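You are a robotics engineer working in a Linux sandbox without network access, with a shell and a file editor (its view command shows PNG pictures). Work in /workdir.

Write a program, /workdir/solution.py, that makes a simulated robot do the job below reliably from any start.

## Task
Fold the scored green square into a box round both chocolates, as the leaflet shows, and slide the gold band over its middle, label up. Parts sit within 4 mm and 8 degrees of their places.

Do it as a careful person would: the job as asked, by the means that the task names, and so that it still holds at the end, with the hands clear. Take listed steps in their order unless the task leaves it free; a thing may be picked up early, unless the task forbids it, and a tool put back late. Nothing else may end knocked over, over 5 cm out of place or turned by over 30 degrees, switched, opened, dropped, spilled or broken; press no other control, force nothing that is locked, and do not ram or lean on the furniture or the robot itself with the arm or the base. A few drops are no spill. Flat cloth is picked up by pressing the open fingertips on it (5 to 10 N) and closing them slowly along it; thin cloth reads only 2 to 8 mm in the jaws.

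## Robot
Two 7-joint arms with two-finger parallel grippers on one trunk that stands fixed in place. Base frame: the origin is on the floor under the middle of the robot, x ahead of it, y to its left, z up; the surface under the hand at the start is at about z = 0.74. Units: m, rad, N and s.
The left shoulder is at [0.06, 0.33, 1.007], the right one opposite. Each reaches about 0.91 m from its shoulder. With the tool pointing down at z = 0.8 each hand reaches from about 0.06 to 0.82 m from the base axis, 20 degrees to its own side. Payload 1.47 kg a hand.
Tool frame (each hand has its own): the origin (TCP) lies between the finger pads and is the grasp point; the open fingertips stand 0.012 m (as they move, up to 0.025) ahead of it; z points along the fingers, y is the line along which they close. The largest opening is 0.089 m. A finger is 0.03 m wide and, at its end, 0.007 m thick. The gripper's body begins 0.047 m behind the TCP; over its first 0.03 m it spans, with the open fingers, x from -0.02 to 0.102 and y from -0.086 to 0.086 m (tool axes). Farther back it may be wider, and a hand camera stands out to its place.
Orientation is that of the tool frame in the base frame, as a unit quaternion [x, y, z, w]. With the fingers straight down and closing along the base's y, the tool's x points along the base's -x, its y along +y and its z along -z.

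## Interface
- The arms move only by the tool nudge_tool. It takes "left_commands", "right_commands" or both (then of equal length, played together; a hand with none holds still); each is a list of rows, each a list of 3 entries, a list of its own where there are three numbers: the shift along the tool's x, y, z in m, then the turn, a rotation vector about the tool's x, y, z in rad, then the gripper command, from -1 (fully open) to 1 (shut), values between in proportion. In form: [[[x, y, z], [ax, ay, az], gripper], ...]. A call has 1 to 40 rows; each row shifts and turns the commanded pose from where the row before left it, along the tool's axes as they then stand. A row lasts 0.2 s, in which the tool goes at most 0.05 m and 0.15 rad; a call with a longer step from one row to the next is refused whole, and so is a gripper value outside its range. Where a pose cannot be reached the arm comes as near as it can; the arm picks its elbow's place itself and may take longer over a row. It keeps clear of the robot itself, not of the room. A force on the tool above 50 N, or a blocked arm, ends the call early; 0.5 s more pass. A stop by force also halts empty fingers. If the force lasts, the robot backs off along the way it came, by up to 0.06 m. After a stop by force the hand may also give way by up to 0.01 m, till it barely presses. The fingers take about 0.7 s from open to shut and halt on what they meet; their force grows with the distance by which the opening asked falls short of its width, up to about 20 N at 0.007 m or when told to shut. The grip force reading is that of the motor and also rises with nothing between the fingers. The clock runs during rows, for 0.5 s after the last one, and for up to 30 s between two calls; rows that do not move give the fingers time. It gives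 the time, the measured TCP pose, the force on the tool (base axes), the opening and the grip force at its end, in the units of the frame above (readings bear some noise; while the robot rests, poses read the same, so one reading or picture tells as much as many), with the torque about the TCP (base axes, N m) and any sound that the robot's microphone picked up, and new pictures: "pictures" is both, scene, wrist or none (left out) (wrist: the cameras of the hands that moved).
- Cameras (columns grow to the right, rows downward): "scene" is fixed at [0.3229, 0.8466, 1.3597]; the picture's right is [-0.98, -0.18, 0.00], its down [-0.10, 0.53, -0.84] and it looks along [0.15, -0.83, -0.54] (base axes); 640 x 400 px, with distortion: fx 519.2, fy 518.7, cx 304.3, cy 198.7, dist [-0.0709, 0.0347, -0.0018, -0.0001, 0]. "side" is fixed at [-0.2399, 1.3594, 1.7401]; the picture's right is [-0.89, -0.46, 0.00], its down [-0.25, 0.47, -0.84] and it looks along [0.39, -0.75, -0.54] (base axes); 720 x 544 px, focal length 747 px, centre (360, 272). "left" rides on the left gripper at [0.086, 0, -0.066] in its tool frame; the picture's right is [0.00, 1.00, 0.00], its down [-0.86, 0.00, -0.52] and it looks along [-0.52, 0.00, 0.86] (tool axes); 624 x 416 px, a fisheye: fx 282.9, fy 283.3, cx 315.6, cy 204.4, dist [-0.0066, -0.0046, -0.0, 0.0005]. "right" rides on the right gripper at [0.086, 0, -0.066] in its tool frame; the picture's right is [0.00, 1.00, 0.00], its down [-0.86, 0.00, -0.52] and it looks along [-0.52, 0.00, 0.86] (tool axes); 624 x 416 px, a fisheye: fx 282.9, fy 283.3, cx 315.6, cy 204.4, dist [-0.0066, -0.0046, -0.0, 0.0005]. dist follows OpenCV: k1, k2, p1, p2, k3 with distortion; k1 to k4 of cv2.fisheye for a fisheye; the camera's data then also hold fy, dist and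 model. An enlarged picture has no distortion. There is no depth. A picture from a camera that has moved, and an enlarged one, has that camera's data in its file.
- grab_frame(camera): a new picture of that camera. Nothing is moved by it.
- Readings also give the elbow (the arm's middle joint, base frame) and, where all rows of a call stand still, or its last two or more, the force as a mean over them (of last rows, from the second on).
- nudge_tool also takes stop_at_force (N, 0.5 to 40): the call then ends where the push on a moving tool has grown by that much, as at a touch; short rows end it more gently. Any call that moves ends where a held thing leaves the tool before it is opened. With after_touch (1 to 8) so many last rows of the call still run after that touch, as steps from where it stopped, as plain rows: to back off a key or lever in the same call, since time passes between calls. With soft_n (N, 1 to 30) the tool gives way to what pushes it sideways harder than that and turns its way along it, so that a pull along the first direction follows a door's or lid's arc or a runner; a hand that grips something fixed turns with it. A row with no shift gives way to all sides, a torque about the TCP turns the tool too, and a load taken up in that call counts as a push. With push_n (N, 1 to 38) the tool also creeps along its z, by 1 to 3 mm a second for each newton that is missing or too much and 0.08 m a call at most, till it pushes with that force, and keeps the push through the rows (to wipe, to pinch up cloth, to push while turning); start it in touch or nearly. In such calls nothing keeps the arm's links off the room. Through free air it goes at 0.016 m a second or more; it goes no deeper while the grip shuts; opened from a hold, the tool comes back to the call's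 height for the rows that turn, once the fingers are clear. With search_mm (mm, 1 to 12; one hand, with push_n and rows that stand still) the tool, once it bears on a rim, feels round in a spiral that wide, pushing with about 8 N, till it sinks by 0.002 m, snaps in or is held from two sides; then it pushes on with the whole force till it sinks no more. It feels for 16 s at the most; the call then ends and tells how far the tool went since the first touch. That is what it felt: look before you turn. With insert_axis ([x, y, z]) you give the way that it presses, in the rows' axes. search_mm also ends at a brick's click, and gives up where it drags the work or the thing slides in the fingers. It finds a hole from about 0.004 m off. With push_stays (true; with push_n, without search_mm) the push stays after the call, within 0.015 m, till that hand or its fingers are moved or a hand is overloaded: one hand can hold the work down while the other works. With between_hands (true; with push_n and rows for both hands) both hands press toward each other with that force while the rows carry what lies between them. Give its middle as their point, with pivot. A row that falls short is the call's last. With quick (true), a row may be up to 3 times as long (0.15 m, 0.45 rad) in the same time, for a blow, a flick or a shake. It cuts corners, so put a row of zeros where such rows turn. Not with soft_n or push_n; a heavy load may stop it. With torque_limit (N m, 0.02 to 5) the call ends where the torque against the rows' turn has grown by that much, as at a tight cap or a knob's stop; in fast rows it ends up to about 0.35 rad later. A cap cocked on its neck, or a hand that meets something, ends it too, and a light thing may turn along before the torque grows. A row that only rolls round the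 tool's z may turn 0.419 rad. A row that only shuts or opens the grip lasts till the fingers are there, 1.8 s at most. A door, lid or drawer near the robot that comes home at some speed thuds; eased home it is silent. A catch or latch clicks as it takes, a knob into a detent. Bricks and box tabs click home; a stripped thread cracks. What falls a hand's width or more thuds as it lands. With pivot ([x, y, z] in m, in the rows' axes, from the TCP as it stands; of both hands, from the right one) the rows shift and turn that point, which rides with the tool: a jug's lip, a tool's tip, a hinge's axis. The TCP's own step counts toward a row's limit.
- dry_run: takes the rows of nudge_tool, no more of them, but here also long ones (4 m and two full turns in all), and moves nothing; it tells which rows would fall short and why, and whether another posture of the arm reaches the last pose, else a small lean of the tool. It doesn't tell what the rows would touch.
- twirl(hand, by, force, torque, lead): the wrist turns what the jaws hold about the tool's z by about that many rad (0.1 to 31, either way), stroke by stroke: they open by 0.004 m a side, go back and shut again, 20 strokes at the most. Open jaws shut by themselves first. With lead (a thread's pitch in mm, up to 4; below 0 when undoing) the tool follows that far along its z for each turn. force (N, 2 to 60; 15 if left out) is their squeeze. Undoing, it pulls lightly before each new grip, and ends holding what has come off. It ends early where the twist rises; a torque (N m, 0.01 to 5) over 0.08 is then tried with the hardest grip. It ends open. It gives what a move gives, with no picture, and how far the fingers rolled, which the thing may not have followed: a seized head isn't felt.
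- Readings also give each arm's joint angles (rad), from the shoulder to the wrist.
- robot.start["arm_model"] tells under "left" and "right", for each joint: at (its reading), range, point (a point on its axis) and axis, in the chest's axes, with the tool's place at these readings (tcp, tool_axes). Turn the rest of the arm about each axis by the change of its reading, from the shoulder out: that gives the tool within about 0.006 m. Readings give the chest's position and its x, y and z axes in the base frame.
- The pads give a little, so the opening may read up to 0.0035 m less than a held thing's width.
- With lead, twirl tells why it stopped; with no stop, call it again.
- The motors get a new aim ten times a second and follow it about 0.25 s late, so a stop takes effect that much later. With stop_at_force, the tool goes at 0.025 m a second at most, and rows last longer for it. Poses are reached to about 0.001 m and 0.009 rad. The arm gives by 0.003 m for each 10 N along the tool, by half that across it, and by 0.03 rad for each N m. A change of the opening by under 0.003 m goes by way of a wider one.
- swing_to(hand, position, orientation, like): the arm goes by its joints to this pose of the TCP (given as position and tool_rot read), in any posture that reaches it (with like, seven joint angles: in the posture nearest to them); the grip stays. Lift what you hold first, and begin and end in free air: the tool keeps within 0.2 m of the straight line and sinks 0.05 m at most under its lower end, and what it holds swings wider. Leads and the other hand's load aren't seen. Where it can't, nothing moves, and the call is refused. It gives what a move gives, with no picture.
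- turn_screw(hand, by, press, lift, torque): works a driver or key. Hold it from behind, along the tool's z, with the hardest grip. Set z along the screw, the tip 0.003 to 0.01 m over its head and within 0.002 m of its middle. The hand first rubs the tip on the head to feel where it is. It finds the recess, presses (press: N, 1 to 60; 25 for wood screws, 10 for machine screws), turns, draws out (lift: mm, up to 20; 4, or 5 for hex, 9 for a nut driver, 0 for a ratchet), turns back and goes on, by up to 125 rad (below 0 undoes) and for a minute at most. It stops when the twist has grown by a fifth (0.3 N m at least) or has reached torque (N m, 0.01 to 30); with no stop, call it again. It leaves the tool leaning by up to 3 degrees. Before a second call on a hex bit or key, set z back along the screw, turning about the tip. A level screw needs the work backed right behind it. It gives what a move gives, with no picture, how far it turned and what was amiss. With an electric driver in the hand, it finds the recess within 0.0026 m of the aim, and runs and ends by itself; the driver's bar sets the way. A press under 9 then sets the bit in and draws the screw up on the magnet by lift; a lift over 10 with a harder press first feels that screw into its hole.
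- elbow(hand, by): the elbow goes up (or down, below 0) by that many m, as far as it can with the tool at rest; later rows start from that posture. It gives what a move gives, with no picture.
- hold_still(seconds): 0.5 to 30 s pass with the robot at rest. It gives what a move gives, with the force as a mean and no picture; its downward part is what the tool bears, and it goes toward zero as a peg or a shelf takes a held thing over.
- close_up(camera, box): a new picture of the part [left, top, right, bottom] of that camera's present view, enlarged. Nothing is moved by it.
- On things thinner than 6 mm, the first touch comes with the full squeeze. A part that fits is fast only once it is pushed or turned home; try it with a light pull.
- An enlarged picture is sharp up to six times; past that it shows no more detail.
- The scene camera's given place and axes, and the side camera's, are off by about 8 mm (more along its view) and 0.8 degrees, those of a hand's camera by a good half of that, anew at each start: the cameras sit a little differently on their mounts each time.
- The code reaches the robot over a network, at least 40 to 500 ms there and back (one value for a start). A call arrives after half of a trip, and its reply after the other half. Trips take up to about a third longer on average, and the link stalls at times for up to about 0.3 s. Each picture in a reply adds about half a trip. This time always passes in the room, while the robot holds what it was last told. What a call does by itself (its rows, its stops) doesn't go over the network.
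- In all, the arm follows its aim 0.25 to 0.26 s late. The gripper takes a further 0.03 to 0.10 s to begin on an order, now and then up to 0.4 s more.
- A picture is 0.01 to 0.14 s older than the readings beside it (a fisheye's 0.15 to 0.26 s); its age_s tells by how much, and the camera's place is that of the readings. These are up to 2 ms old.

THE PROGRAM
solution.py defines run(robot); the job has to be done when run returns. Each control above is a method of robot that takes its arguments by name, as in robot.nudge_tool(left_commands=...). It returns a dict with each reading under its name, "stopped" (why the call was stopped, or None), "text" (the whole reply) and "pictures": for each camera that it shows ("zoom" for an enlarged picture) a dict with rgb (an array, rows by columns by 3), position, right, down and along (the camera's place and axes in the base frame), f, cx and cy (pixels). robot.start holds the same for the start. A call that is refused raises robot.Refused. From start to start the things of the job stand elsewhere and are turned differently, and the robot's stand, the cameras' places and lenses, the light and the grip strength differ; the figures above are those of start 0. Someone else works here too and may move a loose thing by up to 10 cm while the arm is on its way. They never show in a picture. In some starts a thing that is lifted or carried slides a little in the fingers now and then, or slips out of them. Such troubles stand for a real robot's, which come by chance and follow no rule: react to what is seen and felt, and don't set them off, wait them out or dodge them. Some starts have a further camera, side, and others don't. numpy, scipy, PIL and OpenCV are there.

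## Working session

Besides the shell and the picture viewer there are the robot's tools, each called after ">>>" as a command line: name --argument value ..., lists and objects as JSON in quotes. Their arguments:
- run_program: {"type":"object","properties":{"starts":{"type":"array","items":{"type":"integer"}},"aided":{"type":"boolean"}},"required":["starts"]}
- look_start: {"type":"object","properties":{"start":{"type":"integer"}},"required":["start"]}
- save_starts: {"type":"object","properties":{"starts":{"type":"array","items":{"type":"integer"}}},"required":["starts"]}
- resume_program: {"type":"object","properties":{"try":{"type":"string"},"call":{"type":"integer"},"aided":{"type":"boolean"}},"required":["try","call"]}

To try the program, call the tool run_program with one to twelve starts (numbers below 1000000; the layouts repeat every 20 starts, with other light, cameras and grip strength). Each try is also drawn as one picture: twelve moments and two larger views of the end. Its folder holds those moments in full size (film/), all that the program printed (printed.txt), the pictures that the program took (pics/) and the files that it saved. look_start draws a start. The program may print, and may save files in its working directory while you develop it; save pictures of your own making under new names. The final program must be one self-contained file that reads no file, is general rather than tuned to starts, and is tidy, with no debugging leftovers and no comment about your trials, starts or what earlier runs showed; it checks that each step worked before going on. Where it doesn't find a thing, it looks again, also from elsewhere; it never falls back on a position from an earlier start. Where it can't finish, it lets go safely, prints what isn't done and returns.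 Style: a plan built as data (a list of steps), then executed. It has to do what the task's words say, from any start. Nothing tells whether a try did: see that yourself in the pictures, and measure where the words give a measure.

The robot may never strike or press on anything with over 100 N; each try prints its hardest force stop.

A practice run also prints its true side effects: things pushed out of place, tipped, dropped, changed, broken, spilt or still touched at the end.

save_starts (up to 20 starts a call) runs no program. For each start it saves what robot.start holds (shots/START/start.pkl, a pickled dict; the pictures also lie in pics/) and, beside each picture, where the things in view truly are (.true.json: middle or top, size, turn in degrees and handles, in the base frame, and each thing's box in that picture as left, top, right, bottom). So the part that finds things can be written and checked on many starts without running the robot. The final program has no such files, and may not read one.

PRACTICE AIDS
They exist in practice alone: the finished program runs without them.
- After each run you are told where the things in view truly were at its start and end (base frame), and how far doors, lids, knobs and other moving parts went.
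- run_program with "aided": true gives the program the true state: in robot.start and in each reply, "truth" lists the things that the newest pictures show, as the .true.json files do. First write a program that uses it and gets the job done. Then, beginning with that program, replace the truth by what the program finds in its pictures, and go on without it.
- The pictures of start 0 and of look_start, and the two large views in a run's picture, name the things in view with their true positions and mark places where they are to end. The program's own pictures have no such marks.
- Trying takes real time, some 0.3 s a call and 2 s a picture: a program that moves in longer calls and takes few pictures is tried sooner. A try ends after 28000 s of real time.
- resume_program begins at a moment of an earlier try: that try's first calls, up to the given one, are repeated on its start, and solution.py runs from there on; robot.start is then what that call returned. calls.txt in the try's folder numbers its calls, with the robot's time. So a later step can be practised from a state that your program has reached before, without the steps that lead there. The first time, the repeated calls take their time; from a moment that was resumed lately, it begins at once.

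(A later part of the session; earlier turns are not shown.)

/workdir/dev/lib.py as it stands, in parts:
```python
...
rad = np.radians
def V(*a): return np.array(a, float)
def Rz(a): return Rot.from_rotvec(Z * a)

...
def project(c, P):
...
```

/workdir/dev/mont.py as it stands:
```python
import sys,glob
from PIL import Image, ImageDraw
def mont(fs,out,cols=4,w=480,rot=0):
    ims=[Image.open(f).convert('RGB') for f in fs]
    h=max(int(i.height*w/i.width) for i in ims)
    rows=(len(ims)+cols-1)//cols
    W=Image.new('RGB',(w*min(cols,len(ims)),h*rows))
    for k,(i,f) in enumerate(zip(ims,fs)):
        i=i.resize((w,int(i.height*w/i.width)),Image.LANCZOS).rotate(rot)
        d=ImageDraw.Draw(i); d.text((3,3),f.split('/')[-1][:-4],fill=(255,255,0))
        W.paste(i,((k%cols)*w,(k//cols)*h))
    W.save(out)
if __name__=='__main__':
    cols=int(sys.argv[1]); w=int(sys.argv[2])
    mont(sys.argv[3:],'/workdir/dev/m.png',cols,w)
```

>>> run_program --starts '[9]' --aided true

```text
start 9: the program ran to its end; ended at 103 s after 65 calls; force stops 4, the hardest at 59 N; side effects: none; picture: runs/010_start9/film.png
truly, at the start (base frame, m): scored green square middle [0.418, 0.191, 0.741], turned 173.0 degrees; gold paper band middle [0.534, 0.031, 0.758], turned 35.0 degrees; round chocolate middle [0.64, -0.218, 0.749], turned -166.0 degrees; round chocolate middle [0.608, -0.099, 0.749], turned -47.0 degrees; swap trimmings board middle [0.439, -0.156, 0.743], turned -89.0 degrees; scored green square back point middle [0.409, 0.118, 0.751], turned to 16.0 degrees (shut 90.0, open 0.0); scored green square left back tab middle [0.468, 0.146, 0.746], turned to 22.0 degrees (shut 90.0, open 0.0); scored green square back wall middle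 [0.413, 0.145, 0.743], turned to 9.0 degrees (shut 90.0, open 0.0); scored green square left point middle [0.498, 0.181, 0.749], turned to 16.0 degrees (shut 90.0, open 0.0); scored green square left wall middle [0.475, 0.184, 0.743], turned to 8.9 degrees (shut 90.0, open 0.0); scored green square left front tab middle [0.477, 0.223, 0.746], turned to 22.0 degrees (shut 90.0, open 0.0); scored green square right back tab middle [0.358, 0.159, 0.746], turned to 22.0 degrees (shut 90.0, open 0.0); scored green square front point middle [0.426, 0.263, 0.751], turned to 16.0 degrees (shut 86.0, open 0.0); scored green square front wall middle [0.423, 0.236, 0.743], turned to 9.0 degrees (shut 90.0, open 0.0); scored green square right wall middle [0.36, 0.197, 0.743], turned to 8.9 degrees (shut 90.0, open 0.0); scored green square right point middle [0.337, 0.2, 0.749], turned to 16.0 degrees (shut 90.0, open 0.0)
truly, at the end (base frame, m): scored green square middle [0.413, 0.165, 0.741], turned 169.0 degrees; gold paper band middle [0.534, 0.031, 0.758], turned 35.0 degrees; round chocolate middle [0.64, -0.218, 0.749], turned -166.0 degrees; round chocolate middle [0.608, -0.099, 0.749], turned -47.0 degrees; scored green square front point middle [0.417, 0.187, 0.782], turned to 18.6 degrees (shut 86.0, open 0.0); scored green square front wall middle [0.418, 0.195, 0.754], turned to 96.0 degrees (shut 90.0, open 0.0); scored green square right back tab middle [0.351, 0.137, 0.745], turned to 22.0 degrees (shut 90.0, open 0.0); scored green square right wall middle [0.356, 0.176, 0.742], turned to 8.0 degrees (shut 90.0, open 0.0); scored green square back wall middle [0.404, 0.12, 0.743], turned to 9.1 degrees (shut 90.0, open 0.0); scored green square right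 point middle [0.333, 0.18, 0.749], turned to 16.0 degrees (shut 90.0, open 0.0); scored green square right front tab middle [0.365, 0.213, 0.745], turned to 22.0 degrees (shut 90.0, open 0.0); scored green square left front tab middle [0.474, 0.192, 0.746], turned to 22.0 degrees (shut 90.0, open 0.0); scored green square back point middle [0.399, 0.093, 0.751], turned to 16.0 degrees (shut 90.0, open 0.0); scored green square left wall middle [0.469, 0.154, 0.743], turned to 8.9 degrees (shut 90.0, open 0.0); scored green square left back tab middle [0.46, 0.116, 0.746], turned to 22.0 degrees (shut 90.0, open 0.0); scored green square left point middle [0.492, 0.149, 0.749], turned to 16.0 degrees (shut 90.0, open 0.0)
truly, parts that move: scored green square back point turns from 90 (shut) to 0 (open) degrees: 16 at the start, 16 to 16 on the way, 16 at the end; scored green square left back tab turns from 90 (shut) to 0 (open) degrees: 22 at the start, 22 to 22 on the way, 22 at the end; scored green square back wall turns from 90 (shut) to 0 (open) degrees: 9 at the start, 9 to 9.1 on the way, 9.1 at the end; scored green square left point turns from 90 (shut) to 0 (open) degrees: 16 at the start, 16 to 16 on the way, 16 at the end; scored green square left wall turns from 90 (shut) to 0 (open) degrees: 8.9 at the start, 8.8 to 9.2 on the way, 8.9 at the end; scored green square left front tab turns from 90 (shut) to 0 (open) degrees: 22 at the start, 22 to 22 on the way, 22 at the end; scored green square right back tab turns from 90 (shut) to 0 (open) degrees: 22 at the start, 22 to 22 on the way, 22 at the end; scored green square front point turns from 86 (shut) to 0 (open) degrees: 16 at the start, 16 to 22.6 on the way, 18.6 at the end
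] w=0.0 gf=21.8
right p=[0.5148 0.018  0.883 ] dp=[ 0.5946  0.8603 -1.5289] dR=[-0.36  0.17  0.23] F=[-0.6, -0.1, 0.5] w=0.0885 gf=0.1
right p=[ 0.4662 -0.0165  0.7612] dp=[ 1.0088  0.6804 -0.8   ] dR=[-0.07  0.22  0.17] F=[-0.3, 1.7, -0.5] w=0.0885 gf=0.0
touch t=38.5 [7.6, 18.1] [0.418, 0.191, 0.741] [-0.6, 0.1, 0.2]
70 t=42.4 [55.6, 22.6] [0.418, 0.19, 0.741] [0.1, 0.6, 0.3]
160 t=51.9 [166.6, 16.4] [0.419, 0.189, 0.741] [0.6, 0.1, 1.1]
   released t=55.8 [95.9, 16.4] [0.419, 0.189, 0.741] [0.0, -0.1, -0.1]
  stopped: stopped in row 22 (left hand): the force on the tool passed its limit at 59 N (the readings are from after the
  stopped: stopped in row 7 (left hand): the force on the tool passed its limit at 58 N (the readings are from after the 
opened to 70 t=66.3 [95.0, 16.4] [0.419, 0.189, 0.741] [0.2, 0.3, 3.6]
  stopped: stopped in row 7 (left hand): the force on the tool passed its limit at 55 N (the readings are from after the 
   released t=68.4 [94.7, 16.4] [0.419, 0.189, 0.741] [-0.7, 0.5, 0.4]
opened to 55 t=76.5 [106.8, 18.6] [0.413, 0.193, 0.741] [8.3, -0.4, 1.9]
  SHORT ['left p=[0.428  0.2137 0.7855] dp=[ 8.7813 12.7745 -2.1   ] dR=[-2.84  2.36  1.84] F=[20.3, 22.5, -4.2] w=0.0 gf=0.0'] []
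   released t=78.8 [105.0, 18.6] [0.415, 0.177, 0.741] [20.3, 22.5, -4.2]
  SHORT ['left p=[0.4243 0.226  0.7852] dp=[ 1.1424 -7.0054  5.7442] dR=[0.48 0.32 0.23] F=[20.3, 9.3, 4.5] w=0.0 gf=0.1'] []
opened to 40 t=84.3 [95.9, 18.6] [0.414, 0.176, 0.741] [20.0, 10.0, 6.2]
  SHORT ['left p=[0.426  0.2125 0.7833] dp=[ 6.7813 11.5745 -4.3   ] dR=[-2.78  1.55  0.58] F=[32.8, 31.4, 1.5] w=0.0 gf=0.1'] []
   released t=86.4 [98.5, 18.6] [0.415, 0.17, 0.741] [32.8, 31.4, 1.5]
  stopped: stopped in row 3 (right hand): the force on the tool passed its limit at 52 N (the readings are from after the
opened to 20 t=91.2 [96.0, 18.6] [0.413, 0.165, 0.741] [2.1, 0.4, 1.2]
  SHORT ['left p=[0.4256 0.2125 0.7855] dp=[ 6.3813 11.5745 -2.1   ] dR=[-0.19 -1.25  0.81] F=[3.7, 13.0, 0.1] w=0.0 gf=0.0'] []
   released t=94.2 [96.0, 18.6] [0.413, 0.165, 0.741] [3.7, 13.0, 0.1]
  SHORT ['left p=[0.4204 0.2309 0.7704] dp=[-3.3186 -6.6741  2.0569] dR=[ 1.69 -0.45 -0.22] F=[0.6, 0.3, -1.3] w=0.0 gf=0.0'] []
opened to 5 t=100.0 [96.0, 18.6] [0.413, 0.165, 0.741] [0.1, -0.4, -0.3]
  SHORT ['left p=[0.4226 0.2083 0.786 ] dp=[ 3.3813  7.3745 -1.6   ] dR=[-1.91  0.69  0.35] F=[4.7, 14.8, -3.1] w=0.0 gf=0.0'] []
   released t=102.8 [96.0, 18.6] [0.413, 0.165, 0.741] [4.7, 14.8, -3.1]
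```

```bash
cd /workdir; python3 dev/mont.py 3 600 $(ls runs/010_start9/pics/*zoom.png | sed -n '1p;2p;6p;7p;8p;9p')
```

```text
(no output)
```

View /workdir/dev/m.png

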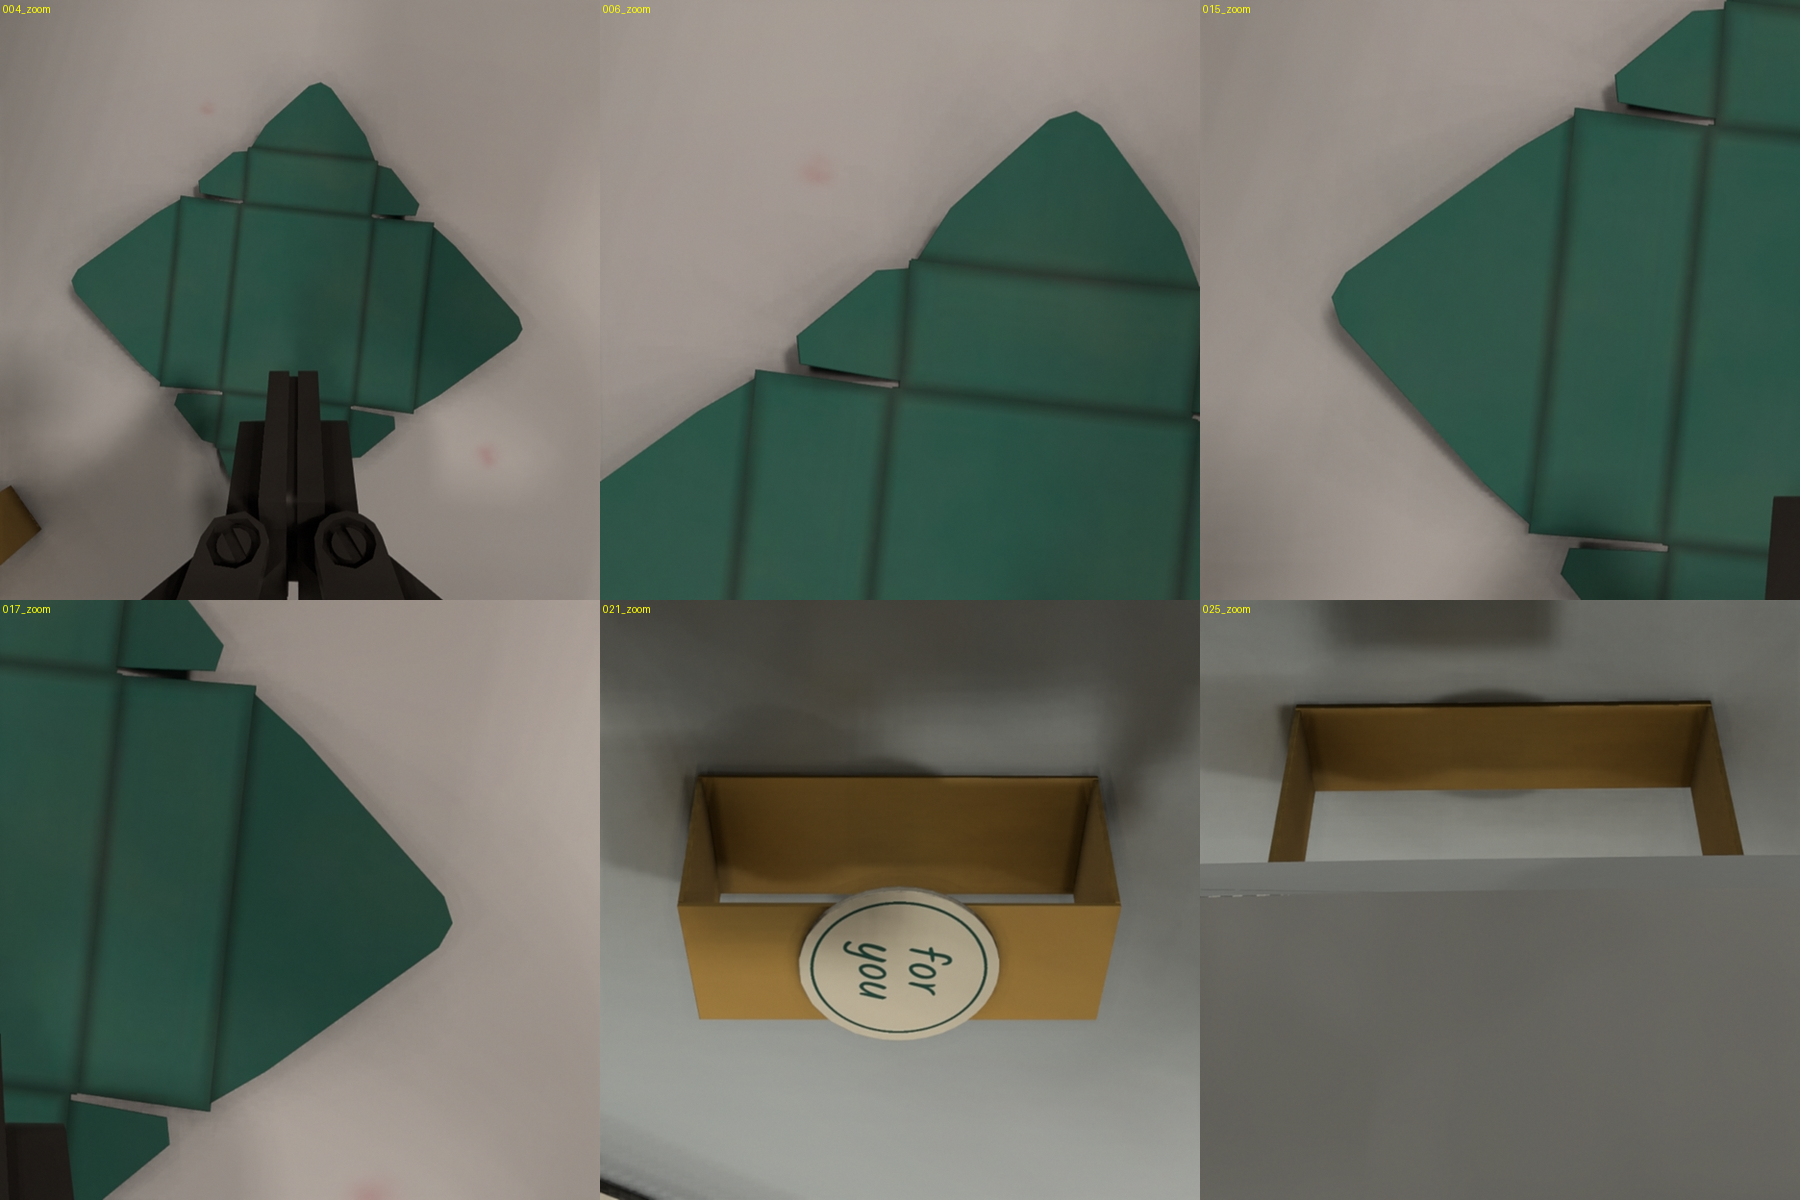

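```bash
cd /workdir; cat > dev/fitgeo.py <<'E'
import pickle,sys,numpy as np,cv2
sys.path.insert(0,'dev')
from lib import *
from scipy.optimize import least_squares
S=pickle.load(open('runs/010_start9/shots.pkl','rb'))
def contour(cam):
    im=cam['rgb'].astype(np.float32); 
    s=(im[...,1]-im[...,0])/(im[...,1]+im[...,0]+1)
    # use red channel edge for sub-pixel
    m=(s>0.1).astype(np.uint8)
    dark=cv2.dilate(((im.sum(2)<170)&(s<0.05)).astype(np.uint8),np.ones((7,7)))
    cs,_=cv2.findContours(m,cv2.RETR_EXTERNAL,cv2.CHAIN_APPROX_NONE)
    c=max(cs,key=cv2.contourArea)[:,0]
    ok=(c[:,0]>3)&(c[:,1]>3)&(c[:,0]<620)&(c[:,1]<620)&(dark[c[:,1],c[:,0]]==0)
    return c[ok][::2].astype(float)
names='Lw la0 lt1 la1 lt2 la2 lt3 Sw sa0 st1 sa1 st2 sa2 st3 ts0 tn1 ts1 tn2 ts2 tn3 ts3 ts4'.split()
p0=[44.5,43,12,34,41,5,43,30.5,28,12,22,31,5,33,1.5,22,3,22,9,7,23,24]
def outline(p):
    d=dict(zip(names,np.array(p)/1000)); segs=[]
    for dv,L,H,k in (([1,0,0],.045,.026,'s'),([-1,0,0],.045,.026,'s'),([0,1,0],.032,.0275,'l'),([0,-1,0],.032,.0275,'l')):
        dv=np.array(dv,float); a=np.cross(Z,dv); w=dv*np.cos(rad(9))+Z*np.sin(rad(9)); q=dv*np.cos(rad(25))+Z*np.sin(rad(25))
        O=dv*L; T=O+w*H; hw=d['Lw'] if k=='l' else d['Sw']
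        for s in (1,-1):
            pts=[T+a*s*hw,T+a*s*d[k+'a0'],T+q*d[k+'t1']+a*s*d[k+'a1'],T+q*d[k+'t2']+a*s*d[k+'a2'],T+q*d[k+'t3']]
            if k=='l': pts=[O+a*s*hw]+pts
            else:
                n=np.cross(w,a); e=a*s*np.cos(rad(22))+n*np.sin(rad(22)); B=O+a*s*.0304
                pts=[B+w*d['ts0']]+[B+e*d['tn%d'%i]+w*d['ts%d'%i] for i in (1,2,3)]+[B+w*d['ts4']]+pts
            segs+=[(pts[i],pts[i+1]) for i in range(len(pts)-1)]
    return np.array(segs)
keys=['all',0,1,2,3,4,5]; CS={k:contour(S[k]) for k in keys}
def segd(P,A,B):
    d=B-A; t=np.clip(((P[:,None]-A)*d).sum(2)/(d*d).sum(1),0,1)
    return np.linalg.norm(P[:,None]-A-t[...,None]*d,axis=2).min(1)
def res(x):
    segs=outline(x[6:]); R=Rot.from_rotvec(x[3:6]/100)*Rz(rad(173)); W=R.apply(segs.reshape(-1,3))+V(.418,.191,.7408)+x[:3]/1000
    r=[]
    for k in keys:
        u=project(S[k],W).reshape(-1,2,2); r.append(segd(CS[k],u[:,0],u[:,1])*220/S[k]['f'])
    # base corners, read off the picture
    B=R.apply(np.array([[.045,.032,0],[.045,-.032,0]]))+V(.418,.191,.7408)+x[:3]/1000
    return np.concatenate(r+[x[3:5]*.3])
x=np.r_[np.zeros(6),p0]
x[:6]=least_squares(lambda y:res(np.r_[y,p0]),x[:6],loss='soft_l1').x
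o=least_squares(res,x,loss='cauchy',f_scale=.3); x=o.x
print(x[:6],np.median(o.fun)); print({k:round(v,1) for k,v in zip(names,x[6:].tolist())})
R=Rot.from_rotvec(x[3:6]/100)*Rz(rad(173)); O=V(.418,.191,.7408)+x[:3]/1000
ims=[]
for k in (0,4):
    im=S[k]['rgb'].copy(); u=project(S[k],R.apply(outline(x[6:]).reshape(-1,3))+O).reshape(-1,2,2)
    for a,b in u: cv2.line(im,tuple((a*16).astype(int)),tuple((b*16).astype(int)),(255,0,0),1,cv2.LINE_AA,4)
    for a,b in (([.045,-.04,0],[.045,.04,0]),([-.05,.032,0],[.05,.032,0]),([-.05,-.032,0],[.05,-.032,0])):
        a,b=project(S[k],R.apply([a,b])+O); cv2.line(im,tuple((a*16).astype(int)),tuple((b*16).astype(int)),(255,255,0),1,cv2.LINE_AA,4)
    ims.append(im)
Image.fromarray(np.hstack(ims)).save('dev/m.png')
# band
c=S['band1']; pts={'b_near_l':(697,777),'b_near_r':(1098,777),'t_near_l':(679,905),'t_near_r':(1120,905),'t_far_l':(699,1019),'t_far_r':(1097,1019)}
uv=(np.array(list(pts.values()))-600)*624/600
def rb(x):
    h,d=x[6:8]/1000
    P=np.array([[-d,-.036,0],[-d,.036,0],[-d,-.036,h],[-d,.036,h],[d,-.036,h],[d,.036,h]])
    W=(Rot.from_rotvec(x[3:6]/100)*Rz(rad(35))).apply(P)+V(.534,.031,.74)+x[:3]/1000
    return np.r_[(project(c,W)-uv).ravel(),x[3:5]*.5]
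o=least_squares(rb,[0,0,0,0,0,0,35,13]); print('band',o.x,o.fun)
E
python3 dev/fitgeo.py
```

```text
[ 1.4106 -2.1565 -6.8389 -0.1586  0.2585  1.1676] 0.06781762447919111
{'Lw': 44.7, 'la0': 43.0, 'lt1': 10.6, 'la1': 34.3, 'lt2': 39.9, 'la2': 4.9, 'lt3': 41.9, 'Sw': 30.3, 'sa0': 28.9, 'st1': 10.5, 'sa1': 22.9, 'st2': 28.5, 'sa2': 4.9, 'st3': 30.4, 'ts0': 1.6, 'tn1': 20.8, 'ts1': 2.6, 'tn2': 21.6, 'ts2': 7.8, 'tn3': 6.7, 'ts3': 22.6, 'ts4': 24.0}
band [ 3.8831  1.0777 -9.2346 -0.5184 -1.0375 -0.5273 34.4606 13.0371] [ 0.5434 -0.2013 -0.4652  0.3727 -1.5074  0.0897  1.1639  0.1219  1.1404  0.0204 -0.8339 -0.4301 -0.2592 -0.5187]
```

View /workdir/dev/m.png

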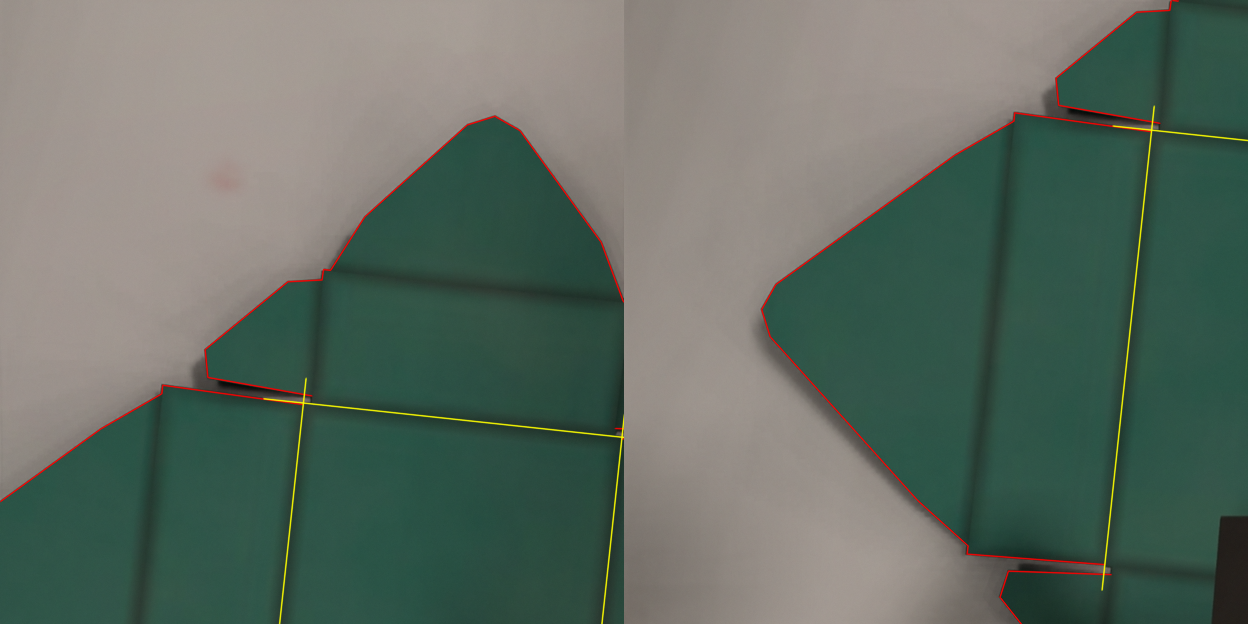

